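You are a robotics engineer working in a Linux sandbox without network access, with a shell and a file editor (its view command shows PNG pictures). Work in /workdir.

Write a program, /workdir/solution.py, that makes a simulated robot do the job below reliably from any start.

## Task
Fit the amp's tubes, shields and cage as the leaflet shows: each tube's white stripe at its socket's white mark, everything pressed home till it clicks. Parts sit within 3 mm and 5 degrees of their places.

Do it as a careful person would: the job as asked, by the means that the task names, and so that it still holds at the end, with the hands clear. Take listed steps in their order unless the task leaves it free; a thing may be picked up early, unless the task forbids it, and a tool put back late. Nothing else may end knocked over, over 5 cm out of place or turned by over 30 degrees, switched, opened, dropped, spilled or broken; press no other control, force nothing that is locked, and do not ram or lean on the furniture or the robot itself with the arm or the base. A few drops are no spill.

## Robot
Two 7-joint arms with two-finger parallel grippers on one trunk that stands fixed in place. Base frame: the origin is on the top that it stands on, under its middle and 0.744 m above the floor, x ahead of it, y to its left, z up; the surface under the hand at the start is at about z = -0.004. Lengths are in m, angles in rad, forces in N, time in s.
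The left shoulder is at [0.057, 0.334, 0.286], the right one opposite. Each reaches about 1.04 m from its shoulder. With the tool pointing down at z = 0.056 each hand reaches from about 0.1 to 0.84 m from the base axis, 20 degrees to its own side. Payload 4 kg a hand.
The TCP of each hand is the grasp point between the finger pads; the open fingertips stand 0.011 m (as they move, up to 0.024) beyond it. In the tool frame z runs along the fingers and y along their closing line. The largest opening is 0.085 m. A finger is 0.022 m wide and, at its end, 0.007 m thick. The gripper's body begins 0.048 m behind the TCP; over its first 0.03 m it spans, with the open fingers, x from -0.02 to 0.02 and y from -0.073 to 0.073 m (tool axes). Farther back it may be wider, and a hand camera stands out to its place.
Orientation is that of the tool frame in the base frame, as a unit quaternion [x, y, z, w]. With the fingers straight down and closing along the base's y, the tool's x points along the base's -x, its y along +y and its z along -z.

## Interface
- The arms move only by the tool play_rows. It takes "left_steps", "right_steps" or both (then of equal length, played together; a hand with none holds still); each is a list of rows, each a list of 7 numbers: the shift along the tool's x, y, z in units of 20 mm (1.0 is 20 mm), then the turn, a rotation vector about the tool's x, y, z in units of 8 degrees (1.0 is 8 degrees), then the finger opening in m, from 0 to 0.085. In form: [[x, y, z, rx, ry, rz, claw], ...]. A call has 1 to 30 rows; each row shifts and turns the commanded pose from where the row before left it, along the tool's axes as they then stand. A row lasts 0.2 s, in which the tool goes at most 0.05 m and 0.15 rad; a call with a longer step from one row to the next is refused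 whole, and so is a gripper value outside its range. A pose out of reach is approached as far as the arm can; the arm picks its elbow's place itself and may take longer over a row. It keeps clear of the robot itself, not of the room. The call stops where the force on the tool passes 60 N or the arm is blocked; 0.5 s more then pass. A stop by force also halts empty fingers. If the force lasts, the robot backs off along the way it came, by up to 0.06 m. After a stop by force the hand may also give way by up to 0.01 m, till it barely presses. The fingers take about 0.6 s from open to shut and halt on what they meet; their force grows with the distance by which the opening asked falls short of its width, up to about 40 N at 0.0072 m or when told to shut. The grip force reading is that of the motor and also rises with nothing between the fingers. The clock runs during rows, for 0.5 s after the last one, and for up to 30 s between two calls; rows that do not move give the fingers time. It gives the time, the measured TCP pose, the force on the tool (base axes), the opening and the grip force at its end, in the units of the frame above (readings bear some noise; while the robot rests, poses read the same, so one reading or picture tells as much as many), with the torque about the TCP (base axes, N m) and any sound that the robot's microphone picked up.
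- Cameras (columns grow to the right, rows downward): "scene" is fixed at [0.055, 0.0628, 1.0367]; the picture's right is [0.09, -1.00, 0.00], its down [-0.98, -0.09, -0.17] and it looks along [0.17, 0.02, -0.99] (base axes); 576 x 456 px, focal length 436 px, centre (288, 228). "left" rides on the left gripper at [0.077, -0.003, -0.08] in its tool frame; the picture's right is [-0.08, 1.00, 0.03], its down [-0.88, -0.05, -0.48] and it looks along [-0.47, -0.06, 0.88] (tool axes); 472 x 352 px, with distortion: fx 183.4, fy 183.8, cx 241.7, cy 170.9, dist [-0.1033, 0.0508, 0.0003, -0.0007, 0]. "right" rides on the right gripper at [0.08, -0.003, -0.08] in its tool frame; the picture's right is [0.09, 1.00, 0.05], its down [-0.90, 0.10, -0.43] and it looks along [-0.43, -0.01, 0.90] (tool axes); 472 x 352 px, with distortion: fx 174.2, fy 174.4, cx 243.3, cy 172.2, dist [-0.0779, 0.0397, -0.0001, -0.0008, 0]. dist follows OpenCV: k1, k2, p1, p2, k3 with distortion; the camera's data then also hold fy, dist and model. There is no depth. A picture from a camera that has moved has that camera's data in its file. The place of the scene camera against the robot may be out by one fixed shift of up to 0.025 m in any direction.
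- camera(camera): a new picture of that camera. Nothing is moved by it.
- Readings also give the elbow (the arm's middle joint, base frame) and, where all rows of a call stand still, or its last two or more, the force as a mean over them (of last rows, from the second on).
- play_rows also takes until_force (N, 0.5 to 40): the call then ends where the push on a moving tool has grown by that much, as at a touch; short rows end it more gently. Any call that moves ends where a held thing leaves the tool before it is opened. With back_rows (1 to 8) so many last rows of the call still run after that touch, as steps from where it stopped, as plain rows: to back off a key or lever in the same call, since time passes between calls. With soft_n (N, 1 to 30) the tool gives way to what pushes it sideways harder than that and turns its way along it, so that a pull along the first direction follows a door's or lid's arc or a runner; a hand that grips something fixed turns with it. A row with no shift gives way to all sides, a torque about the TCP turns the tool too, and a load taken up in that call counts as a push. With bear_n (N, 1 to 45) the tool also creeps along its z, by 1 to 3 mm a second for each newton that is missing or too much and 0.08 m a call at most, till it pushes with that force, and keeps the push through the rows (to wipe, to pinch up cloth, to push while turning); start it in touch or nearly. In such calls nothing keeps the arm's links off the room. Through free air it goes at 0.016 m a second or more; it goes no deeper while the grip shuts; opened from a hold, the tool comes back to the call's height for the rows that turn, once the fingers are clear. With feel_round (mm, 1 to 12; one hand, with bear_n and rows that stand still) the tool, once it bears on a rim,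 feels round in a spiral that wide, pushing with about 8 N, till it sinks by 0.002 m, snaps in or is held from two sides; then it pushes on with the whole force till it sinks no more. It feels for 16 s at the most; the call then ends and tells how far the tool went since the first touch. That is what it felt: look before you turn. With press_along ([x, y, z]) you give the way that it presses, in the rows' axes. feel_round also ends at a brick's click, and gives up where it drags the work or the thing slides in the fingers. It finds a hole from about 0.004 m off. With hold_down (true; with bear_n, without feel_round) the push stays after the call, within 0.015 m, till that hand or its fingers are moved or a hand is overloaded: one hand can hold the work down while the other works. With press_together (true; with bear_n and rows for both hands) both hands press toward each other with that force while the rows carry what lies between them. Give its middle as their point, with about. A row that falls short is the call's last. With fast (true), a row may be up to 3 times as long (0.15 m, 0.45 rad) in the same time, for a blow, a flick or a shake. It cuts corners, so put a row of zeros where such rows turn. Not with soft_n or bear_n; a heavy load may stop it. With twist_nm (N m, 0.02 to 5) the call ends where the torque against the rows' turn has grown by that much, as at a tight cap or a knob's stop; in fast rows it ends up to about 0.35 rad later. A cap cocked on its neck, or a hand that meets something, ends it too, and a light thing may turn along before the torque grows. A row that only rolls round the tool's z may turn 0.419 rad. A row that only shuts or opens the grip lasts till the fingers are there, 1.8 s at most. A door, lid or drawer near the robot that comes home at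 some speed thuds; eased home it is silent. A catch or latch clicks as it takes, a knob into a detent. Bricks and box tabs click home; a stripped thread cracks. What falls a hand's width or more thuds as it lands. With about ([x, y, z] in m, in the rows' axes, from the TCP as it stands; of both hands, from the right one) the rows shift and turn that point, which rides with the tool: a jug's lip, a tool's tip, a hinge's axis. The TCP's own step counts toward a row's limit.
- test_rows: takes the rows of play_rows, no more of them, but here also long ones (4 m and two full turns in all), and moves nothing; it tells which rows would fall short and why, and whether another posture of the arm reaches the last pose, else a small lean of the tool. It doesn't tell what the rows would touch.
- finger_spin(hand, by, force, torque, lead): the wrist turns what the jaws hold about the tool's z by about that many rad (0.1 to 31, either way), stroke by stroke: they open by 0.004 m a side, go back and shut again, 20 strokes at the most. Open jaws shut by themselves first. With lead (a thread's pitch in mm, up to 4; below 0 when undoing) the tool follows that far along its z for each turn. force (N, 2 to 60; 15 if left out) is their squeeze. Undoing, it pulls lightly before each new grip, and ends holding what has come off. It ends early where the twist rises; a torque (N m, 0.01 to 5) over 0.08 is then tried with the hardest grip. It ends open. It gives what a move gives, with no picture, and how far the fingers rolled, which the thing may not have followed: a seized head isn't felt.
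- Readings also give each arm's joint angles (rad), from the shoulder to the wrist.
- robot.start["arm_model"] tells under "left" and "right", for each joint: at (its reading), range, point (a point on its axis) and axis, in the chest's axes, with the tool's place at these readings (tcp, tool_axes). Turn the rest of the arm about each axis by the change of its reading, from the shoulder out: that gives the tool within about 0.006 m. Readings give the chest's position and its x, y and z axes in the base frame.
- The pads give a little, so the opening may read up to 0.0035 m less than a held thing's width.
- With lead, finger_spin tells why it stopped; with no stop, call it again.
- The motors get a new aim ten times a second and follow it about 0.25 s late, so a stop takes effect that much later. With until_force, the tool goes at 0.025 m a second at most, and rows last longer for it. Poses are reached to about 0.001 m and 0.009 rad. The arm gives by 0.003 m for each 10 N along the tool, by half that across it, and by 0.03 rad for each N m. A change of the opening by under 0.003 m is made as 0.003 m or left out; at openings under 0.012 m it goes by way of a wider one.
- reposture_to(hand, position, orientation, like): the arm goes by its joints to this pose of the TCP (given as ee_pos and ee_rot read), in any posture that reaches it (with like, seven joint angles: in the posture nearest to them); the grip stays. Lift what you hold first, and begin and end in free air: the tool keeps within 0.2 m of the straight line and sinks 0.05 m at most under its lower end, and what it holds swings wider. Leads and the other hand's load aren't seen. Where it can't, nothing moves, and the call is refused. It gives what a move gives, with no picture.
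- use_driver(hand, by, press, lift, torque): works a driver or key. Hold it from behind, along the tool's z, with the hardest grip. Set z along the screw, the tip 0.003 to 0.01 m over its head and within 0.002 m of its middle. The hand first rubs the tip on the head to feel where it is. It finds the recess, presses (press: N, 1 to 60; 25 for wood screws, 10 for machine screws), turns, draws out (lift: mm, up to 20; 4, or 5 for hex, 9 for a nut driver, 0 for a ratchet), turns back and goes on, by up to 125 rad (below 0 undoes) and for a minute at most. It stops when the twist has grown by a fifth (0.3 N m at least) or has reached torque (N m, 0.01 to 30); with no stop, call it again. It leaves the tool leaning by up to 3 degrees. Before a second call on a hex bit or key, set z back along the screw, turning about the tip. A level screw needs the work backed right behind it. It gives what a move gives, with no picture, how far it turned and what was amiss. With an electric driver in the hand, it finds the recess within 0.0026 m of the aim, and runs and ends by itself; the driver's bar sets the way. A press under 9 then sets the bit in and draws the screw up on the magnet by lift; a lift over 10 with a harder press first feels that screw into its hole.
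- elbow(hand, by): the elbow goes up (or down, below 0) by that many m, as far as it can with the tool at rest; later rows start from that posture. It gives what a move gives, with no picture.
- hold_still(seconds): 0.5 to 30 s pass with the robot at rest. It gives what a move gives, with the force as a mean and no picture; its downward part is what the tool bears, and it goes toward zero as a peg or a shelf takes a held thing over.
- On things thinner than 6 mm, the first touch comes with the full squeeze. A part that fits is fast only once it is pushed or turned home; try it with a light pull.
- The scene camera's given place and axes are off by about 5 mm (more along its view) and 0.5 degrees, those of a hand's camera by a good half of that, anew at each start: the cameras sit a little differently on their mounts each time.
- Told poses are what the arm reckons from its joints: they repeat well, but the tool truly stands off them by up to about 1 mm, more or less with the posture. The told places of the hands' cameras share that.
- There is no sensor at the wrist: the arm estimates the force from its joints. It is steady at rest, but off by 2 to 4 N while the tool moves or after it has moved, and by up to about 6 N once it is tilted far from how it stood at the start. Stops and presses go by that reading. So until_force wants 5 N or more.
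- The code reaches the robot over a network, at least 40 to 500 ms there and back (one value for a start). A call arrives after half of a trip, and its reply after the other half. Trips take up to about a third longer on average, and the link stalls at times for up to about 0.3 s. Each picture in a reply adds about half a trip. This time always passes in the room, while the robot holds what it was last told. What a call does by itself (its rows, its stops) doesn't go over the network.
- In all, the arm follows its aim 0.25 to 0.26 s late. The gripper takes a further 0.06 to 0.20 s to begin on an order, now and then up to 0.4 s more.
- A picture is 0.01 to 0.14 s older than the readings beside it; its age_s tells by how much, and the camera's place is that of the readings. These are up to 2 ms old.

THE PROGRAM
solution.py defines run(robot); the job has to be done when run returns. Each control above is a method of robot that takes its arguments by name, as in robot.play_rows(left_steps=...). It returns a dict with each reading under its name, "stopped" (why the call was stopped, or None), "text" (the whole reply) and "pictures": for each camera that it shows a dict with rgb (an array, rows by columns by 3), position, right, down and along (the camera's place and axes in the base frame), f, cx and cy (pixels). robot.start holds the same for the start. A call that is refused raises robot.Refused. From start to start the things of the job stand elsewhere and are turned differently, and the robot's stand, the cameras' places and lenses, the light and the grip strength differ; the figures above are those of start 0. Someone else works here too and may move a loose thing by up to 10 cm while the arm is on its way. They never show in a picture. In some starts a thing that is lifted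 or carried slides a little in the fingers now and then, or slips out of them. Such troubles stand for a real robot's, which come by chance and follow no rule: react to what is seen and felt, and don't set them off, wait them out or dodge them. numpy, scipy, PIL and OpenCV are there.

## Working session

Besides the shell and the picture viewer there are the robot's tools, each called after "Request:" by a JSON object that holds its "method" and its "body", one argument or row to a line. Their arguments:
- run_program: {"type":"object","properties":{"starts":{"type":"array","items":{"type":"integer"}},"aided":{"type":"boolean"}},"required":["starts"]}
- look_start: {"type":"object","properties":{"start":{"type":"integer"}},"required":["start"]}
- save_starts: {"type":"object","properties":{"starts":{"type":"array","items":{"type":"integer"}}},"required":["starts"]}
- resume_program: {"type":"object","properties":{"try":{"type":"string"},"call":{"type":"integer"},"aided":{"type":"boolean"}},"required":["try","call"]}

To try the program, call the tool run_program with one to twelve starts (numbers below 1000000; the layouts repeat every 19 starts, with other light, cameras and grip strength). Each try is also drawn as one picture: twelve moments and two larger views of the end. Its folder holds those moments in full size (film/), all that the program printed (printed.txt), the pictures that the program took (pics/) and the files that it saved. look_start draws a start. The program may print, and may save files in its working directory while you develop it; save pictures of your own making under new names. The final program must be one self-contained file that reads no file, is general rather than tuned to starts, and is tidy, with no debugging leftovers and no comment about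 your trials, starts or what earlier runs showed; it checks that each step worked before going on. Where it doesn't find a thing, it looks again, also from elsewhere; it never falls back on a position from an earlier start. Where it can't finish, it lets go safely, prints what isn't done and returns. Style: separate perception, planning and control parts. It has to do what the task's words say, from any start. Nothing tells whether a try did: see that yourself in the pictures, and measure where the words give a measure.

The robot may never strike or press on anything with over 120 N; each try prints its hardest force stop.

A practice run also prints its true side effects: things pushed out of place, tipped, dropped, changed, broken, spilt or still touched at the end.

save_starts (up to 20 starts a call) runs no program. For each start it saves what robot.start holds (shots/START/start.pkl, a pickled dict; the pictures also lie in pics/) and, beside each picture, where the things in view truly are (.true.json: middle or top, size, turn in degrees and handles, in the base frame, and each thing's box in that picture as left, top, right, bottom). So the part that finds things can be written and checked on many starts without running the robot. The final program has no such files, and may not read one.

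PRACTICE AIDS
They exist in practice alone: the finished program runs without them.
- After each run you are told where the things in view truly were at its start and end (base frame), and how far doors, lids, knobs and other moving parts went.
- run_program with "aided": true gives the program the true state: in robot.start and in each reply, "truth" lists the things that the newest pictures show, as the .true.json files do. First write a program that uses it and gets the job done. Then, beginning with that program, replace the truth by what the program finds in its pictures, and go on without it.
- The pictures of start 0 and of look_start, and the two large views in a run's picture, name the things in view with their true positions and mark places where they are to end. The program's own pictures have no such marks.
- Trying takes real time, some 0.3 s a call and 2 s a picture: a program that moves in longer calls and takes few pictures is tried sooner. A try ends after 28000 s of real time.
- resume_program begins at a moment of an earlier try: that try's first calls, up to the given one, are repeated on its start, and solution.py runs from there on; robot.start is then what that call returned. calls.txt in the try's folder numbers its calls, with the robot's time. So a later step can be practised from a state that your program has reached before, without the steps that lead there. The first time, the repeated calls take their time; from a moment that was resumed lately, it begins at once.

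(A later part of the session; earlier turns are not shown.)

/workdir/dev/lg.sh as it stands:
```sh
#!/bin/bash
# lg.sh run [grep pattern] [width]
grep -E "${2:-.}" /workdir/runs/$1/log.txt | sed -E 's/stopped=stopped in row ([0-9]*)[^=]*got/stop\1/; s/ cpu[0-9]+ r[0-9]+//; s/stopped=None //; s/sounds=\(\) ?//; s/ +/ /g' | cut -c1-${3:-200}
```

Request:
{"method": "run_program", "body": {
  "starts": [39,40,41,44,46,47,48,49,51,52,53,54],
  "aided": true
}}

```text
start 39: the program ran to its end; ended at 3115 s after 1519 calls; force stops 0; side effects: none; picture: runs/021_start39/film.png
truly, at the start (base frame, m): preamp tube middle [0.222, 0.232, 0.011], turned -82.0 degrees; preamp tube middle [0.537, 0.162, 0.011], turned -15.0 degrees; power tube middle [0.447, 0.206, 0.012], turned 44.0 degrees; rectifier tube middle [0.361, 0.195, 0.013], turned 87.0 degrees; tube shield middle [0.168, -0.172, 0.015], turned -83.0 degrees; tube shield middle [0.191, -0.298, 0.015], turned 30.0 degrees; tube cage middle [0.337, -0.325, 0.024], turned 167.0 degrees; tube holder middle [0.398, 0.124, 0.008], turned -87.0 degrees; leaflet middle [0.569, -0.163, 0.119], turned -97.0 degrees; amp chassis middle [0.362, -0.094, 0.063], turned -96.0 degrees; black tone knob middle [0.495, 0.239, 0.004], turned -52.0 degrees; gold volume knob middle [0.364, 0.25, 0.004], turned -125.0 degrees; black tone knob middle [0.34, 0.293, 0.004], turned -105.0 degrees; soapbar pickup middle [0.491, 0.354, 0.01], turned -50.0 degrees; soapbar pickup middle [0.407, 0.394, 0.01], turned -2.0 degrees; gold volume knob middle [0.231, 0.316, 0.004], turned -74.0 degrees
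truly, at the end (base frame, m): preamp tube middle [0.339, -0.044, 0.099], turned -96.0 degrees; preamp tube middle [0.346, 0.02, 0.099], turned -97.0 degrees; power tube middle [0.331, -0.126, 0.108], turned -96.0 degrees; rectifier tube middle [0.324, -0.187, 0.111], turned -96.0 degrees; tube shield middle [0.346, 0.02, 0.101], turned -36.0 degrees; tube shield middle [0.339, -0.044, 0.101], turned -36.0 degrees; tube cage middle [0.327, -0.157, 0.116], turned 83.0 degrees; soapbar pickup middle [0.407, 0.394, 0.01], turned -2.0 degrees; soapbar pickup middle [0.295, 0.411, 0.01], turned -26.0 degrees; soapbar pickup middle [0.491, 0.354, 0.01], turned -50.0 degrees; black tone knob middle [0.34, 0.293, 0.004], turned -105.0 degrees; gold volume knob middle [0.364, 0.25, 0.004], turned -125.0 degrees; gold volume knob middle [0.231, 0.316, 0.004], turned -74.0 degrees; black tone knob middle [0.495, 0.239, 0.004], turned -52.0 degrees; leaflet middle [0.569, -0.163, 0.119], turned -97.0 degrees; amp chassis middle [0.362, -0.093, 0.063], turned -96.0 degrees
Setback: the preamp tube has slid in the fingers.
Setback: the preamp tube is not where it was expected.
Setback: the right hand can't get at the top of the preamp tube.
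Setback: the preamp tube has slid in the fingers.
Setback: the preamp tube has slid in the fingers.
Setback: the power tube has slid in the fingers.
Setback: the power tube has slid in the fingers.
Setback: the rectifier has slid in the fingers.
Setback: the rectifier has slid in the fingers.
Setback: the rectifier has slid in the fingers.
Setback: the right arm was stopped: stopped (right hand): the held thing left the tool; the commanded pose is now the measured one.
The rectifier has slipped out of the right hand.
Setback: the rectifier has slid in the fingers.
Setback: the rectifier has slid in the fingers.
Setback: the shield has moved.
Setback: the left hand did not get its grip.
Setback: the left hand can't get at the top of the cage.
Setback: the right arm was stopped: stopped (right hand): the held thing left the tool; the commanded pose is now the measured one.
The cage has slipped out of the right hand.
Setback: there is no clear route for the right arm.
Setback: the cage has slid in the fingers.
All parts have clicked home.

start 40: the program ran to its end; ended at 1842 s after 852 calls; force stops 0; side effects: none; picture: runs/021_start40/film.png
truly, at the start (base frame, m): preamp tube middle [0.218, 0.352, 0.006], turned -118.0 degrees; preamp tube middle [0.47, 0.286, 0.036], turned -147.0 degrees; power tube middle [0.413, 0.295, 0.045], turned 178.0 degrees; rectifier tube middle [0.528, 0.277, 0.049], turned -3.0 degrees; tube shield middle [0.105, -0.12, 0.01], turned 60.0 degrees; tube shield middle [0.112, -0.212, 0.01], turned 39.0 degrees; tube cage middle [0.376, -0.154, 0.017], turned 19.0 degrees; amp chassis middle [0.39, 0.076, 0.054], turned -96.0 degrees; tube holder middle [0.442, 0.291, 0.002], turned -99.0 degrees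; gold volume knob middle [0.483, 0.461, 0.0], turned -51.0 degrees; black tone knob middle [0.541, 0.433, 0.0], turned -52.0 degrees; leaflet middle [0.64, 0.05, 0.117], turned -96.0 degrees; black tone knob middle [0.35, 0.499, 0.0], turned -72.0 degrees; soapbar pickup middle [0.412, 0.534, 0.006], turned 3.0 degrees; gold volume knob middle [0.258, 0.489, 0.0], turned -89.0 degrees; soapbar pickup middle [0.512, 0.56, 0.006], turned -34.0 degrees
truly, at the end (base frame, m): preamp tube middle [0.368, 0.123, 0.088], turned -96.0 degrees; preamp tube middle [0.375, 0.183, 0.088], turned -96.0 degrees; power tube middle [0.36, 0.045, 0.097], turned -95.0 degrees; rectifier tube middle [0.354, -0.012, 0.1], turned -95.0 degrees; tube shield middle [0.375, 0.183, 0.09], turned -36.0 degrees; tube shield middle [0.368, 0.123, 0.09], turned -36.0 degrees; tube cage middle [0.357, 0.017, 0.104], turned -96.0 degrees; black tone knob middle [0.35, 0.499, 0.0], turned -72.0 degrees; gold volume knob middle [0.483, 0.461, 0.0], turned -51.0 degrees; tube holder middle [0.441, 0.291, 0.002], turned -99.0 degrees; soapbar pickup middle [0.412, 0.534, 0.006], turned 3.0 degrees; gold volume knob middle [0.258, 0.489, 0.0], turned -89.0 degrees; black tone knob middle [0.541, 0.433, 0.0], turned -52.0 degrees; soapbar pickup middle [0.301, 0.576, 0.006], turned -20.0 degrees; soapbar pickup middle [0.512, 0.56, 0.006], turned -34.0 degrees
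Setback: the preamp tube is not where it was expected.
Setback: the power tube has moved.
All parts have clicked home.

start 41: the program ran to its end; ended at 2026 s after 1017 calls; force stops 0; side effects: none; picture: runs/021_start41/film.png
truly, at the start (base frame, m): preamp tube middle [0.179, 0.126, 0.01], turned -79.0 degrees; preamp tube middle [0.412, 0.251, 0.01], turned -84.0 degrees; power tube middle [0.373, 0.275, 0.012], turned -38.0 degrees; rectifier tube middle [0.324, 0.177, 0.058], turned -28.0 degrees; tube shield middle [0.144, -0.128, 0.015], turned 147.0 degrees; tube shield middle [0.215, -0.327, 0.015], turned -125.0 degrees; tube cage middle [0.402, -0.381, 0.023], turned 18.0 degrees; leaflet middle [0.611, -0.088, 0.121], turned -98.0 degrees; tube holder middle [0.356, 0.176, 0.007], turned -92.0 degrees; amp chassis middle [0.379, -0.069, 0.064], turned -101.0 degrees; gold volume knob middle [0.398, 0.33, 0.003], turned -87.0 degrees; black tone knob middle [0.513, 0.337, 0.003], turned -105.0 degrees; gold volume knob middle [0.276, 0.285, 0.003], turned -40.0 degrees; black tone knob middle [0.341, 0.364, 0.003], turned -143.0 degrees; soapbar pickup middle [0.413, 0.407, 0.009], turned -1.0 degrees; soapbar pickup middle [0.504, 0.429, 0.009], turned -10.0 degrees
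truly, at the end (base frame, m): preamp tube middle [0.359, -0.015, 0.102], turned -100.0 degrees; preamp tube middle [0.371, 0.052, 0.102], turned -102.0 degrees; power tube middle [0.343, -0.1, 0.112], turned -99.0 degrees; rectifier tube middle [0.331, -0.164, 0.116], turned -101.0 degrees; tube shield middle [0.371, 0.052, 0.105], turned 14.0 degrees; tube shield middle [0.359, -0.015, 0.105], turned -60.0 degrees; tube cage middle [0.337, -0.132, 0.12], turned 79.0 degrees; soapbar pickup middle [0.413, 0.407, 0.009], turned -1.0 degrees; black tone knob middle [0.341, 0.364, 0.003], turned -143.0 degrees; gold volume knob middle [0.398, 0.33, 0.003], turned -87.0 degrees; soapbar pickup middle [0.276, 0.436, 0.009], turned -61.0 degrees; soapbar pickup middle [0.504, 0.429, 0.009], turned -10.0 degrees; black tone knob middle [0.513, 0.337, 0.003], turned -105.0 degrees; gold volume knob middle [0.276, 0.285, 0.003], turned -40.0 degrees; tube holder middle [0.356, 0.176, 0.007], turned -92.0 degrees
Setback: the preamp tube has slid in the fingers.
Setback: the power tube has slid in the fingers.
Setback: the rectifier has slid in the fingers.
Setback: the shield has slid in the fingers.
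Setback: the shield is not where it was expected.
Setback: the right arm was stopped: stopped (right hand): the held thing left the tool; the commanded pose is now the measured one.
The cage has slipped out of the right hand.
All parts have clicked home.

start 44: the program ran to its end; ended at 3162 s after 1435 calls; force stops 3, the hardest at 79 N; side effects: none; picture: runs/021_start44/film.png
truly, at the start (base frame, m): preamp tube middle [0.14, 0.169, 0.014], turned -90.0 degrees; preamp tube middle [0.468, 0.253, 0.014], turned 57.0 degrees; power tube middle [0.388, 0.256, 0.015], turned 62.0 degrees; rectifier tube middle [0.279, 0.266, 0.015], turned -102.0 degrees; tube shield middle [0.189, -0.158, 0.018], turned 126.0 degrees; tube shield middle [0.042, -0.198, 0.018], turned 33.0 degrees; tube cage middle [0.373, -0.345, 0.026], turned 58.0 degrees; amp chassis middle [0.351, -0.03, 0.066], turned -86.0 degrees; tube holder middle [0.345, 0.186, 0.01], turned -84.0 degrees; leaflet middle [0.597, -0.017, 0.127], turned -86.0 degrees; gold volume knob middle [0.331, 0.329, 0.007], turned -113.0 degrees; black tone knob middle [0.434, 0.336, 0.007], turned -137.0 degrees; black tone knob middle [0.215, 0.354, 0.007], turned -127.0 degrees
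truly, at the end (base frame, m): preamp tube middle [0.313, 0.08, 0.103], turned -88.0 degrees; preamp tube middle [0.318, 0.014, 0.103], turned -87.0 degrees; power tube middle [0.325, -0.069, 0.112], turned -85.0 degrees; rectifier tube middle [0.329, -0.132, 0.116], turned -88.0 degrees; tube shield middle [0.313, 0.08, 0.105], turned -36.0 degrees; tube shield middle [0.318, 0.014, 0.105], turned 141.0 degrees; tube cage middle [0.327, -0.1, 0.12], turned 95.0 degrees; soapbar pickup middle [0.403, 0.437, 0.014], turned 49.0 degrees; soapbar pickup middle [0.286, 0.455, 0.014], turned 29.0 degrees; black tone knob middle [0.434, 0.336, 0.007], turned -137.0 degrees; gold volume knob middle [0.331, 0.329, 0.007], turned -113.0 degrees; black tone knob middle [0.215, 0.354, 0.007], turned -127.0 degrees; soapbar pickup middle [0.189, 0.423, 0.014], turned -59.0 degrees; tube holder middle [0.345, 0.186, 0.01], turned -84.0 degrees; gold volume knob middle [0.154, 0.348, 0.007], turned -60.0 degrees
Setback: the preamp tube is not where it was expected.
Setback: the rectifier has slid in the fingers.
Setback: the right arm was stopped: stopped (right hand): the force on the tool passed its limit at 76 N (the readings are from after the stop); the commanded pose is now the measured one.
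Setback: the right arm was stopped: stopped (right hand): the force on the tool passed its limit at 77 N (the readings are from after the stop); the commanded pose is now the measured one.
Setback: the rectifier has slid in the fingers.
Setback: the rectifier has slid in the fingers.
Setback: the rectifier has slid in the fingers.
Setback: the right arm was stopped: stopped (right hand): the held thing left the tool; the commanded pose is now the measured one.
The rectifier has slipped out of the right hand.
Setback: lifting the shield was stopped: stopped in row 5 (right hand): the held thing left the tool; the commanded pose is now the measured one.
The shield has slipped out of the right hand.
Setback: the right hand did not get its grip.
Setback: the cage has slid in the fingers.
Setback: the cage has slid in the fingers.
All parts have clicked home.

start 46: the program ran to its end; ended at 1449 s after 775 calls; force stops 0; side effects: none; picture: runs/021_start46/film.png
truly, at the start (base frame, m): preamp tube middle [0.19, 0.25, 0.011], turned 155.0 degrees; preamp tube middle [0.488, 0.267, 0.011], turned -39.0 degrees; power tube middle [0.304, 0.248, 0.05], turned -11.0 degrees; rectifier tube middle [0.36, 0.249, 0.053], turned 55.0 degrees; tube shield middle [0.183, -0.176, 0.015], turned -117.0 degrees; tube shield middle [0.207, -0.265, 0.015], turned -161.0 degrees; tube cage middle [0.44, -0.325, 0.023], turned 175.0 degrees; leaflet middle [0.602, 0.021, 0.132], turned -88.0 degrees; amp chassis middle [0.361, 0.02, 0.058], turned -101.0 degrees; tube holder middle [0.332, 0.249, 0.008], turned -88.0 degrees; gold volume knob middle [0.332, 0.36, 0.006], turned -77.0 degrees; black tone knob middle [0.446, 0.387, 0.006], turned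 -45.0 degrees; black tone knob middle [0.257, 0.351, 0.006], turned -105.0 degrees
truly, at the end (base frame, m): preamp tube middle [0.342, 0.069, 0.091], turned -102.0 degrees; preamp tube middle [0.354, 0.126, 0.091], turned -103.0 degrees; power tube middle [0.327, -0.004, 0.099], turned -102.0 degrees; rectifier tube middle [0.316, -0.059, 0.102], turned -100.0 degrees; tube shield middle [0.354, 0.126, 0.093], turned 18.0 degrees; tube shield middle [0.342, 0.069, 0.093], turned -72.0 degrees; tube cage middle [0.321, -0.032, 0.106], turned -102.0 degrees; soapbar pickup middle [0.318, 0.462, 0.012], turned 13.0 degrees; gold volume knob middle [0.332, 0.36, 0.006], turned -77.0 degrees; black tone knob middle [0.446, 0.387, 0.006], turned -45.0 degrees; soapbar pickup middle [0.411, 0.509, 0.012], turned -19.0 degrees; black tone knob middle [0.257, 0.351, 0.006], turned -105.0 degrees; tube holder middle [0.333, 0.249, 0.008], turned -88.0 degrees; soapbar pickup middle [0.205, 0.482, 0.012], turned 45.0 degrees; gold volume knob middle [0.165, 0.409, 0.006], turned -142.0 degrees
All parts have clicked home.

start 47: the program ran to its end; ended at 1705 s after 855 calls; force stops 0; side effects: none; picture: runs/021_start47/film.png
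truly, at the start (base frame, m): preamp tube middle [0.245, 0.244, 0.012], turned -5.0 degrees; preamp tube middle [0.487, 0.264, 0.012], turned -129.0 degrees; power tube middle [0.388, 0.293, 0.013], turned 67.0 degrees; rectifier tube middle [0.316, 0.194, 0.014], turned 114.0 degrees; tube shield middle [0.16, -0.181, 0.017], turned -105.0 degrees; tube shield middle [0.275, -0.209, 0.017], turned 98.0 degrees; tube cage middle [0.407, -0.286, 0.024], turned 164.0 degrees; black tone knob middle [0.492, 0.322, 0.005], turned -117.0 degrees; tube holder middle [0.383, 0.241, 0.009], turned -103.0 degrees; amp chassis middle [0.37, 0.003, 0.062], turned -96.0 degrees; gold volume knob middle [0.413, 0.368, 0.005], turned -105.0 degrees; leaflet middle [0.617, -0.014, 0.126], turned -96.0 degrees; soapbar pickup middle [0.509, 0.445, 0.012], turned -4.0 degrees; black tone knob middle [0.349, 0.398, 0.005], turned -106.0 degrees; soapbar pickup middle [0.41, 0.467, 0.012], turned 2.0 degrees; soapbar pickup middle [0.324, 0.482, 0.012], turned -2.0 degrees
truly, at the end (base frame, m): preamp tube middle [0.354, 0.113, 0.097], turned -94.0 degrees; preamp tube middle [0.347, 0.051, 0.097], turned -96.0 degrees; power tube middle [0.339, -0.029, 0.106], turned -96.0 degrees; rectifier tube middle [0.332, -0.088, 0.11], turned -96.0 degrees; tube shield middle [0.347, 0.051, 0.1], turned -66.0 degrees; tube shield middle [0.354, 0.113, 0.1], turned -66.0 degrees; tube cage middle [0.336, -0.058, 0.114], turned 84.0 degrees; soapbar pickup middle [0.41, 0.467, 0.012], turned 2.0 degrees; black tone knob middle [0.349, 0.398, 0.005], turned -106.0 degrees; gold volume knob middle [0.413, 0.368, 0.005], turned -105.0 degrees; soapbar pickup middle [0.324, 0.482, 0.012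], turned -2.0 degrees; soapbar pickup middle [0.509, 0.445, 0.012], turned -4.0 degrees; black tone knob middle [0.492, 0.322, 0.005], turned -117.0 degrees; tube holder middle [0.383, 0.241, 0.009], turned -103.0 degrees; gold volume knob middle [0.222, 0.432, 0.005], turned -74.0 degrees
All parts have clicked home.

start 48: the program ran to its end; ended at 1912 s after 832 calls; force stops 0; side effects: none; picture: runs/021_start48/film.png
truly, at the start (base frame, m): preamp tube middle [0.102, 0.191, 0.009], turned 156.0 degrees; preamp tube middle [0.366, 0.16, 0.009], turned 86.0 degrees; power tube middle [0.271, 0.293, 0.01], turned 86.0 degrees; rectifier tube middle [0.186, 0.253, 0.01], turned 104.0 degrees; tube shield middle [0.185, -0.2, 0.013], turned -115.0 degrees; tube shield middle [0.205, -0.339, 0.013], turned -7.0 degrees; tube cage middle [0.344, -0.279, 0.02], turned 166.0 degrees; leaflet middle [0.534, -0.057, 0.127], turned -85.0 degrees; amp chassis middle [0.312, -0.006, 0.058], turned -88.0 degrees; tube holder middle [0.241, 0.221, 0.005], turned -73.0 degrees; black tone knob middle [0.384, 0.374, 0.002], turned -99.0 degrees; gold volume knob middle [0.291, 0.338, 0.002], turned -126.0 degrees; black tone knob middle [0.243, 0.363, 0.002], turned -65.0 degrees; soapbar pickup middle [0.396, 0.467, 0.007], turned -37.0 degrees
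truly, at the end (base frame, m): preamp tube middle [0.281, 0.101, 0.093], turned -88.0 degrees; preamp tube middle [0.283, 0.038, 0.093], turned -87.0 degrees; power tube middle [0.286, -0.041, 0.102], turned -87.0 degrees; rectifier tube middle [0.288, -0.101, 0.105], turned -88.0 degrees; tube shield middle [0.281, 0.101, 0.095], turned 32.0 degrees; tube shield middle [0.283, 0.038, 0.095], turned 1.0 degrees; tube cage middle [0.287, -0.071, 0.109], turned 91.0 degrees; soapbar pickup middle [0.396, 0.467, 0.007], turned -37.0 degrees; soapbar pickup middle [0.27, 0.456, 0.007], turned 13.0 degrees; gold volume knob middle [0.291, 0.338, 0.002], turned -126.0 degrees; black tone knob middle [0.243, 0.363, 0.002], turned -65.0 degrees; gold volume knob middle [0.174, 0.382, 0.002], turned -101.0 degrees; soapbar pickup middle [0.172, 0.491, 0.007], turned -1.0 degrees; tube holder middle [0.253, 0.208, 0.005], turned -64.0 degrees
Setback: the right hand did not get its grip.
All parts have clicked home.

start 49: the program ran to its end; ended at 1834 s after 773 calls; force stops 0; side effects: none; picture: runs/021_start49/film.png
truly, at the start (base frame, m): preamp tube middle [0.273, 0.303, 0.009], turned 53.0 degrees; preamp tube middle [0.483, 0.273, 0.009], turned 161.0 degrees; power tube middle [0.378, 0.326, 0.01], turned -129.0 degrees; rectifier tube middle [0.314, 0.191, 0.011], turned -95.0 degrees; tube shield middle [0.216, -0.136, 0.034], turned -70.0 degrees; tube shield middle [0.214, -0.263, 0.014], turned -4.0 degrees; tube cage middle [0.443, -0.293, 0.022], turned 79.0 degrees; black tone knob middle [0.403, 0.387, 0.002], turned -88.0 degrees; tube holder middle [0.342, 0.24, 0.006], turned -88.0 degrees; gold volume knob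 middle [0.341, 0.385, 0.002], turned -88.0 degrees; soapbar pickup middle [0.402, 0.465, 0.008], turned 48.0 degrees; black tone knob middle [0.3, 0.348, 0.002], turned -128.0 degrees; amp chassis middle [0.363, 0.005, 0.061], turned -88.0 degrees; soapbar pickup middle [0.308, 0.459, 0.008], turned 32.0 degrees; leaflet middle [0.614, 0.014, 0.132], turned -88.0 degrees; gold volume knob middle [0.174, 0.345, 0.002], turned -90.0 degrees
truly, at the end (base frame, m): preamp tube middle [0.331, 0.116, 0.098], turned -88.0 degrees; preamp tube middle [0.333, 0.051, 0.098], turned -88.0 degrees; power tube middle [0.336, -0.032, 0.107], turned -88.0 degrees; rectifier tube middle [0.338, -0.095, 0.111], turned -87.0 degrees; tube shield middle [0.331, 0.116, 0.1], turned 83.0 degrees; tube shield middle [0.333, 0.051, 0.1], turned 32.0 degrees; tube cage middle [0.337, -0.064, 0.115], turned 92.0 degrees; soapbar pickup middle [0.402, 0.465, 0.008], turned 48.0 degrees; black tone knob middle [0.403, 0.387, 0.002], turned -88.0 degrees; gold volume knob middle [0.341, 0.385, 0.002], turned -88.0 degrees; soapbar pickup middle [0.308, 0.459, 0.008], turned 32.0 degrees; black tone knob middle [0.3, 0.348, 0.002], turned -128.0 degrees; tube holder middle [0.335, 0.256, 0.006], turned -108.0 degrees; soapbar pickup middle [0.207, 0.467, 0.008], turned -13.0 degrees; gold volume knob middle [0.174, 0.345, 0.002], turned -90.0 degrees
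All parts have clicked home.

start 51: the program ran to its end; ended at 3061 s after 1509 calls; force stops 0; side effects: none; picture: runs/021_start51/film.png
truly, at the start (base frame, m): preamp tube middle [0.134, 0.209, 0.008], turned -59.0 degrees; preamp tube middle [0.272, 0.404, 0.008], turned -123.0 degrees; power tube middle [0.218, 0.322, 0.05], turned -46.0 degrees; rectifier tube middle [0.28, 0.325, 0.054], turned -3.0 degrees; tube shield middle [0.149, -0.026, 0.012], turned -42.0 degrees; tube shield middle [0.095, -0.165, 0.012], turned 96.0 degrees; tube cage middle [0.584, -0.117, 0.02], turned 80.0 degrees; amp chassis middle [0.336, 0.096, 0.06], turned -85.0 degrees; leaflet middle [0.548, 0.245, 0.119], turned -87.0 degrees; black tone knob middle [0.369, 0.414, 0.0], turned -99.0 degrees; soapbar pickup middle [0.37, 0.522, 0.005], turned 13.0 degrees; gold volume knob middle [0.307, 0.463, 0.0], turned -110.0 degrees; soapbar pickup middle [0.253, 0.543, 0.005], turned 65.0 degrees; black tone knob middle [0.223, 0.453, 0.0], turned -102.0 degrees; tube holder middle [0.249, 0.324, 0.004], turned -88.0 degrees
truly, at the end (base frame, m): preamp tube middle [0.303, 0.141, 0.097], turned -82.0 degrees; preamp tube middle [0.298, 0.207, 0.097], turned -84.0 degrees; power tube middle [0.31, 0.057, 0.106], turned -86.0 degrees; rectifier tube middle [0.315, -0.006, 0.11], turned -88.0 degrees; tube shield middle [0.298, 0.207, 0.099], turned -80.0 degrees; tube shield middle [0.303, 0.141, 0.099], turned 35.0 degrees; tube cage middle [0.312, 0.026, 0.114], turned -85.0 degrees; black tone knob middle [0.369, 0.414, 0.0], turned -99.0 degrees; leaflet middle [0.548, 0.245, 0.119], turned -87.0 degrees; gold volume knob middle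 [0.307, 0.463, 0.0], turned -110.0 degrees; soapbar pickup middle [0.37, 0.522, 0.005], turned 13.0 degrees; tube holder middle [0.249, 0.324, 0.004], turned -88.0 degrees; black tone knob middle [0.223, 0.453, 0.0], turned -102.0 degrees; soapbar pickup middle [0.253, 0.543, 0.005], turned 65.0 degrees; gold volume knob middle [0.177, 0.429, 0.0], turned -128.0 degrees; patch plug middle [0.197, -0.555, -0.001], turned -85.0 degrees
Setback: the preamp tube is not where it was expected.
Setback: the stripe of the preamp tube is not seen at its mark.
Setback: the power tube has moved.
Setback: the power tube has moved.
Setback: the rectifier has moved.
Setback: the rectifier has moved.
Setback: the shield has slid in the fingers.
Setback: the shield has slid in the fingers.
Setback: the shield has slid in the fingers.
Setback: the shield has slid in the fingers.
Setback: the right hand did not get its grip.
Setback: the right arm was stopped: stopped (right hand): the held thing left the tool; the commanded pose is now the measured one.
The cage has slipped out of the right hand.
Setback: the cage has slid in the fingers.
All parts have clicked home.

start 52: the program ran to its end; ended at 1644 s after 895 calls; force stops 0; side effects: none; picture: runs/021_start52/film.png
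truly, at the start (base frame, m): preamp tube middle [0.132, 0.156, 0.011], turned -43.0 degrees; preamp tube middle [0.46, 0.248, 0.011], turned -99.0 degrees; power tube middle [0.29, 0.185, 0.051], turned 60.0 degrees; rectifier tube middle [0.236, 0.234, 0.013], turned -68.0 degrees; tube shield middle [0.158, -0.162, 0.015], turned 68.0 degrees; tube shield middle [0.226, -0.339, 0.015], turned -150.0 degrees; tube cage middle [0.463, -0.326, 0.023], turned 93.0 degrees; amp chassis middle [0.369, -0.048, 0.059], turned -86.0 degrees; leaflet middle [0.594, 0.025, 0.121], turned -88.0 degrees; tube holder middle [0.267, 0.167, 0.008], turned -53.0 degrees; black tone knob middle [0.39, 0.305, 0.006], turned -47.0 degrees; gold volume knob middle [0.339, 0.349, 0.006], turned -103.0 degrees; black tone knob middle [0.276, 0.342, 0.006], turned -97.0 degrees
truly, at the end (base frame, m): preamp tube middle [0.339, -0.007, 0.093], turned -85.0 degrees; power tube middle [0.345, -0.083, 0.102], turned -84.0 degrees; rectifier tube middle [0.349, -0.141, 0.105], turned -86.0 degrees; tube shield middle [0.335, 0.053, 0.095], turned -61.0 degrees; tube shield middle [0.339, -0.007, 0.095], turned -64.0 degrees; tube cage middle [0.347, -0.112, 0.109], turned 95.0 degrees; black tone knob middle [0.39, 0.305, 0.006], turned -47.0 degrees; soapbar pickup middle [0.185, 0.433, 0.011], turned -22.0 degrees; tube holder middle [0.267, 0.167, 0.008], turned -53.0 degrees
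Setback: the preamp tube has slid in the fingers.
Setback: the preamp tube has slid in the fingers.
Setback: the preamp tube has slid in the fingers.
Setback: the right hand can't get at the top of the rectifier.
Setback: the right hand can't get at the top of the cage.
All parts have clicked home.

start 53: the program ran to its end; ended at 1636 s after 798 calls; force stops 0; side effects: none; picture: runs/021_start53/film.png
truly, at the start (base frame, m): preamp tube middle [0.185, 0.223, 0.01], turned -106.0 degrees; preamp tube middle [0.455, 0.214, 0.01], turned 165.0 degrees; power tube middle [0.316, 0.269, 0.011], turned -88.0 degrees; rectifier tube middle [0.233, 0.303, 0.052], turned 61.0 degrees; tube shield middle [0.315, -0.197, 0.014], turned -19.0 degrees; tube shield middle [0.189, -0.223, 0.014], turned 108.0 degrees; tube cage middle [0.456, -0.269, 0.021], turned 16.0 degrees; leaflet middle [0.595, 0.054, 0.137], turned -86.0 degrees; amp chassis middle [0.344, 0.036, 0.058], turned -86.0 degrees; black tone knob middle [0.401, 0.392, 0.004], turned -85.0 degrees; tube holder middle [0.261, 0.309, 0.007], turned -79.0 degrees; gold volume knob middle [0.322, 0.416, 0.004], turned -113.0 degrees; soapbar pickup middle [0.371, 0.485, 0.01], turned -12.0 degrees; black tone knob middle [0.239, 0.39, 0.004], turned -39.0 degrees
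truly, at the end (base frame, m): preamp tube middle [0.311, 0.137, 0.091], turned -84.0 degrees; preamp tube middle [0.315, 0.077, 0.091], turned -88.0 degrees; power tube middle [0.32, 0.001, 0.099], turned -86.0 degrees; rectifier tube middle [0.324, -0.056, 0.103], turned -88.0 degrees; tube shield middle [0.311, 0.137, 0.093], turned 34.0 degrees; tube shield middle [0.315, 0.077, 0.093], turned 94.0 degrees; tube cage middle [0.322, -0.027, 0.107], turned 94.0 degrees; black tone knob middle [0.401, 0.392, 0.004], turned -85.0 degrees; soapbar pickup middle [0.371, 0.485, 0.01], turned -12.0 degrees; gold volume knob middle [0.322, 0.416, 0.004], turned -113.0 degrees; soapbar pickup middle [0.28, 0.517, 0.01], turned -17.0 degrees; black tone knob middle [0.239, 0.39, 0.004], turned -39.0 degrees; tube holder middle [0.261, 0.309, 0.007], turned -69.0 degrees; soapbar pickup middle [0.179, 0.488, 0.01], turned -37.0 degrees; gold volume knob middle [0.138, 0.365, 0.004], turned -105.0 degrees
Setback: the right hand can't get at the top of the preamp tube.
Setback: the left hand can't get at the top of the cage.
All parts have clicked home.

start 54: the program ran to its end; ended at 2035 s after 959 calls; force stops 0; side effects: none; picture: runs/021_start54/film.png
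truly, at the start (base frame, m): preamp tube middle [0.297, 0.404, 0.006], turned 17.0 degrees; preamp tube middle [0.521, 0.415, 0.006], turned 119.0 degrees; power tube middle [0.367, 0.408, 0.007], turned -123.0 degrees; rectifier tube middle [0.341, 0.325, 0.047], turned 144.0 degrees; tube shield middle [0.108, 0.038, 0.01], turned -157.0 degrees; tube shield middle [0.134, -0.155, 0.01], turned 29.0 degrees; tube cage middle [0.37, -0.133, 0.017], turned -28.0 degrees; amp chassis middle [0.369, 0.098, 0.053], turned -90.0 degrees; leaflet middle [0.58, 0.051, 0.125], turned -91.0 degrees; gold volume knob middle [0.379, 0.488, 0.0], turned -66.0 degrees; black tone knob middle [0.283, 0.518, 0.0], turned -123.0 degrees; soapbar pickup middle [0.364, 0.601, 0.006], turned 22.0 degrees; soapbar pickup middle [0.263, 0.601, 0.006], turned 21.0 degrees; black tone knob middle [0.448, 0.424, 0.0], turned -70.0 degrees; soapbar pickup middle [0.453, 0.587, 0.006], turned 4.0 degrees; gold volume knob middle [0.197, 0.488, 0.0], turned -137.0 degrees
truly, at the end (base frame, m): preamp tube middle [0.344, 0.141, 0.086], turned -92.0 degrees; preamp tube middle [0.344, 0.2, 0.086], turned -92.0 degrees; power tube middle [0.343, 0.065, 0.094], turned -91.0 degrees; rectifier tube middle [0.343, 0.009, 0.097], turned -90.0 degrees; tube shield middle [0.344, 0.141, 0.088], turned -30.0 degrees; tube shield middle [0.344, 0.2, 0.088], turned 119.0 degrees; tube cage middle [0.343, 0.037, 0.101], turned -90.0 degrees; tube holder middle [0.369, 0.326, 0.003], turned -88.0 degrees; black tone knob middle [0.448, 0.424, 0.0], turned -70.0 degrees; gold volume knob middle [0.379, 0.488, 0.0], turned -66.0 degrees; black tone knob middle [0.283, 0.518, 0.0], turned -123.0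 degrees; soapbar pickup middle [0.453, 0.587, 0.006], turned 4.0 degrees; soapbar pickup middle [0.364, 0.601, 0.006], turned 22.0 degrees; gold volume knob middle [0.197, 0.488, 0.0], turned -137.0 degrees; soapbar pickup middle [0.263, 0.601, 0.006], turned 21.0 degrees; patch plug middle [0.175, -0.539, -0.001], turned -90.0 degrees
Setback: the cage is not where it was expected.
Setback: the cage has moved.
Setback: the cage is not where it was expected.
All parts have clicked home.
```

```bash
cd /workdir && dev/lg.sh 021_start44 . 210 | sed 's/TRUTH.*//' | grep -n "passed its limit" | head -3;  dev/lg.sh 021_start44 . 330 | sed 's/TRUTH.*//; s/(the readings[^L]*//' | awk '/passed its limit/ && !f {f=NR} {a[NR]=$0} END{for(i=f-16;i<f+12;i++) print a[i]}' | cut -c1-230
```

```text
94:94 c563 t1311 event call=reposture_to heard=None stopped=stopped (right hand): the force on the tool passed its limit at 76 N (the readings are from after the stop); the commanded pose is now the measured one L
95:95 c563 t1311 setback text=the right arm was stopped: stopped (right hand): the force on the tool passed its limit at 76 N (the readings are from after the stop); the commanded pose is now the measured one
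96:96 c564 t1312 event call=play_rows heard=None stopped=stopped in row 2 (right hand): the force on the tool passed its limit at 79 N (the readings are from after the stop); the commanded pose is now the measured
78 c479 t1153 shut hand=left width=0.034 expected=0.0334 force=[ 0.6 -0.2 1. ]
79 c492 t1190 offer rectifier hand=left score=0.5537 shift=[-0.0001 -0.0004 0.0016] 
80 c495 t1194 offer rectifier hand=left score=0.5819 shift=[-0.0001 -0.0002 -0.0001] 
81 c499 t1203 reach hand=right short=0.0009042 force=[ 2.9 -2.2 -0.2]
82 c500 t1204 shut hand=right width=0.032 expected=0.03152 force=[ 3. -2.9 -0.4]
83 c504 t1212 refused hand=right a=[ 0.044 0.946 -0.674 2.218 -1.578 0.866 -1.649] b=[ 0.0206 0.5908 -1.5853 2.3725 -1.8574 -0.7269 -2.79 ]
84 c505 t1216 refused hand=right a=[ 0.028 0.78 -1.147 2.293 -1.712 0.051 -2.22 ] b=[ 0.0206 0.5908 -1.5853 2.3725 -1.8574 -0.7269 -2.79 ]
85 c527 t1253 inspect rectifier hand=right score=0.6561 foot=[0.0009 0.0006 0.0988] axis=[-0.0236 -0.0134 -0.9996] stripe=4.549 ev=(1.396239 -0.014907241) at=[0.1961 0.0017 0.1763] 
86 c528 t1253 hold rectifier hand=right slid=0 match=0.44854686 
87 c533 t1267 hold rectifier hand=right slid=0.004 match=0.37940985 
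88 c533 t1267 setback text=the rectifier has slid in the fingers
89 c535 t1270 checkpoint 
90 c559 t1300 inspect rectifier hand=right score=0.6373 foot=[-0.0048 -0.0004 0.1004] axis=[ 0.0407 0.0044 -0.9992] stripe=3.202 ev=(1.2859966 0.009898782) at=[0.1771 0.0124 0.181 ] 
91 c560 t1300 hold rectifier hand=right slid=0.0004 match=0.3274935 
92 c561 t1306 refused hand=right a=[ 2.073 0.143 0.641 2.332 -2.606 -0.419 -1.869] b=[ 2.0233 -0.0438 0.8455 2.0609 -1.1867 0.5127 -1.3276]
93 c562 t1309 refused hand=right a=[ 1.876 0.052 0.555 2.199 -2.096 0.035 -1.396] b=[ 2.0233 -0.0438 0.8455 2.0609 -1.1867 0.5127 -1.3276]
94 c563 t1311 event call=reposture_to heard=None stopped=stopped (right hand): the force on the tool passed its limit at 76 N L=(0.3804 0.4003 0.3589) R=(0.2402 0.1991 0.4166)
95 c563 t1311 setback text=the right arm was stopped: stopped (right hand): the force on the tool passed its limit at 76 N 
96 c564 t1312 event call=play_rows heard=None stopped=stopped in row 2 (right hand): the force on the tool passed its limit at 79 N L=(0.3802 0.4002 0.3591) R=(0.2527 0.1834 0.4693)
97 c565 t1313 checkpoint 
98 c566 t1314 refused hand=right a=[ 1.656 -0.082 0.483 2.04 -2.171 0.087 -1.323] b=[ 1.1565 -0.0482 0.0039 2.2901 -0.0646 0.465 -2.79 ]
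99 c567 t1318 event call=reposture_to heard=None stopped=stopped (right hand): the force on the tool passed its limit at 77 N L=(0.3795 0.4008 0.3594) R=(0.2765 0.1749 0.5666)
100 c567 t1318 setback text=the right arm was stopped: stopped (right hand): the force on the tool passed its limit at 77 N 
101 c569 t1321 checkpoint 
102 c570 t1323 refused hand=right a=[ 1.967 -0.297 0.691 1.826 -1.691 0. -1.775] b=[ 1.7344 -0.133 0.3467 2.0186 -0.5841 0.3267 -2.2825]
103 c593 t1358 inspect rectifier hand=right score=0.5047 foot=[ 0.0107 -0.0005 0.0994] axis=[-0.1417 0.0092 -0.9899] stripe=3.132 ev=(1.006353 -0.018646955) at=[0.1774 0.0126 0.2302] 
104 c594 t1358 hold rectifier hand=right slid=0.0012 match=0.44788787 
105 c594 t1358 setback text=the rectifier has slid in the fingers
```

```bash
cd /workdir && for r in 39 41 44 51; do echo == $r; dev/lg.sh 021_start$r . 400 | sed 's/TRUTH.*//; s/; the commanded pose is now the measured one//' | grep -B2 -A1 "event.*left the tool" | grep -v setback | cut -c1-220; done
```

```text
== 39
130 c766 t1574 inspect rectifier hand=right score=0.5931 foot=[ 0.0038 -0.0014 0.1154] axis=[-0.0371 0.0166 -0.9992] stripe=3.138 ev=(1.4936543 -0.02033323) at=[ 0.1732 -0.0609 0.1894] 
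131 c767 t1574 hold rectifier hand=right slid=0 match=0.39092907 
132 c769 t1584 event call=reposture_to heard=thud stopped=stopped (right hand): the held thing left the tool L=(0.38 0.3998 0.3599) R=(0.2013 0.0545 0.1996)
--
239 c1306 t2710 checkpoint 
240 c1308 t2714 event call=reposture_to heard=thud stopped=stopped (right hand): the held thing left the tool L=(0.38 0.4001 0.3602) R=(0.2469 -0.2124 0.2792)
== 41
166 c857 t1742 shut hand=right width=0.0021 expected=0.003 force=[ 3.4 -2.3 -0.1]
167 c859 t1745 refused hand=right a=[-0.162 0.955 -1.295 2.402 1.183 1.564 3.002] b=[-1.4996 0.2354 -1.8174 1.3049 -0.228 1.4572 2.5505]
168 c860 t1749 event call=reposture_to heard=thud stopped=stopped (right hand): the held thing left the tool L=(0.3799 0.4004 0.3598) R=(0.3278 -0.283 0.2656)
== 44
117 c684 t1512 inspect rectifier hand=right score=0.6277 foot=[ 0.0017 -0.0001 0.113 ] axis=[-0.0156 0.01 -0.9998] stripe=3.15 ev=(1.2859684 -0.0117942095) at=[ 0.1735 -0.0607 0.1912] 
118 c685 t1512 hold rectifier hand=right slid=0 match=0.43556252 
119 c688 t1523 event call=reposture_to heard=None stopped=stopped (right hand): the held thing left the tool L=(0.3799 0.4002 0.3603) R=(0.1462 -0.0246 0.2009)
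--
173 c965 t2164 reach hand=right short=0.0006511 force=[0.7 0.2 2.2]
174 c966 t2166 shut hand=right width=0.0371 expected=0.03862 force=[ 0.7 -0.4 0.8]
175 c967 t2168 event call=play_rows heard=None stopped=stopped in row 5 (right hand): the held thing left the tool L=(0.3804 0.3996 0.3594) R=(0.0614 -0.1859 0.0839)
--
249 c1404 t3124 event call=play_rows heard=snap L=(0.3801 0.4 0.36) R=(0.3282 -0.0994 0.1982)
250 c1404 t3124 pressed pushes=[ 3. 6. 11. 16. 20. 24. 28. 30. 33.] click=True force=[-2.5 -3.2 33.4] over=0.006534
251 c1405 t3126 event call=play_rows heard=None stopped=stopped in row 1 (right hand): the held thing left the tool L=(0.3802 0.3999 0.3599) R=(0.3264 -0.1015 0.1985)
252 c1407 t3129 checkpoint 
== 51
189 c1309 t2684 reach hand=right short=0.000776 force=[-1.5 -2.6 -0.9]
190 c1310 t2685 shut hand=right width=0.0019 expected=0.003 force=[-0.9 -1.6 -1.2]
191 c1315 t2698 event call=reposture_to heard=None stopped=stopped (right hand): the held thing left the tool L=(0.3801 0.3997 0.3604) R=(0.3592 -0.1952 0.2191)
```

```bash
cd /workdir && wc -l src/*.py && cat dev/mk.sh
```

```text
   149 src/a_head.py
   121 src/b_kit.py
   150 src/c_view.py
   149 src/cc_edges.py
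   102 src/d_amp.py
   184 src/e_parts.py
   304 src/f_bench.py
    59 src/g_held.py
    91 src/m_arm.py
   252 src/n_world.py
   253 src/p_grasp.py
   125 src/q_shove.py
   128 src/r_body.py
   167 src/s_scout.py
   328 src/t_hands.py
    88 src/u_job.py
  2650 total
#!/bin/bash
# dev build: dev/sol.py = all sources; solution.py = harness. optional arg: checkpoint to resume from
cd /workdir; for f in src/*.py; do cat $f; echo; echo; done > dev/sol.py; python3 -m py_compile dev/sol.py
if [ -n "$1" ]; then sed "s|^RESUME=None|RESUME='/workdir/$1'|" dev/harness.py > solution.py; else cp dev/harness.py solution.py; fi
```

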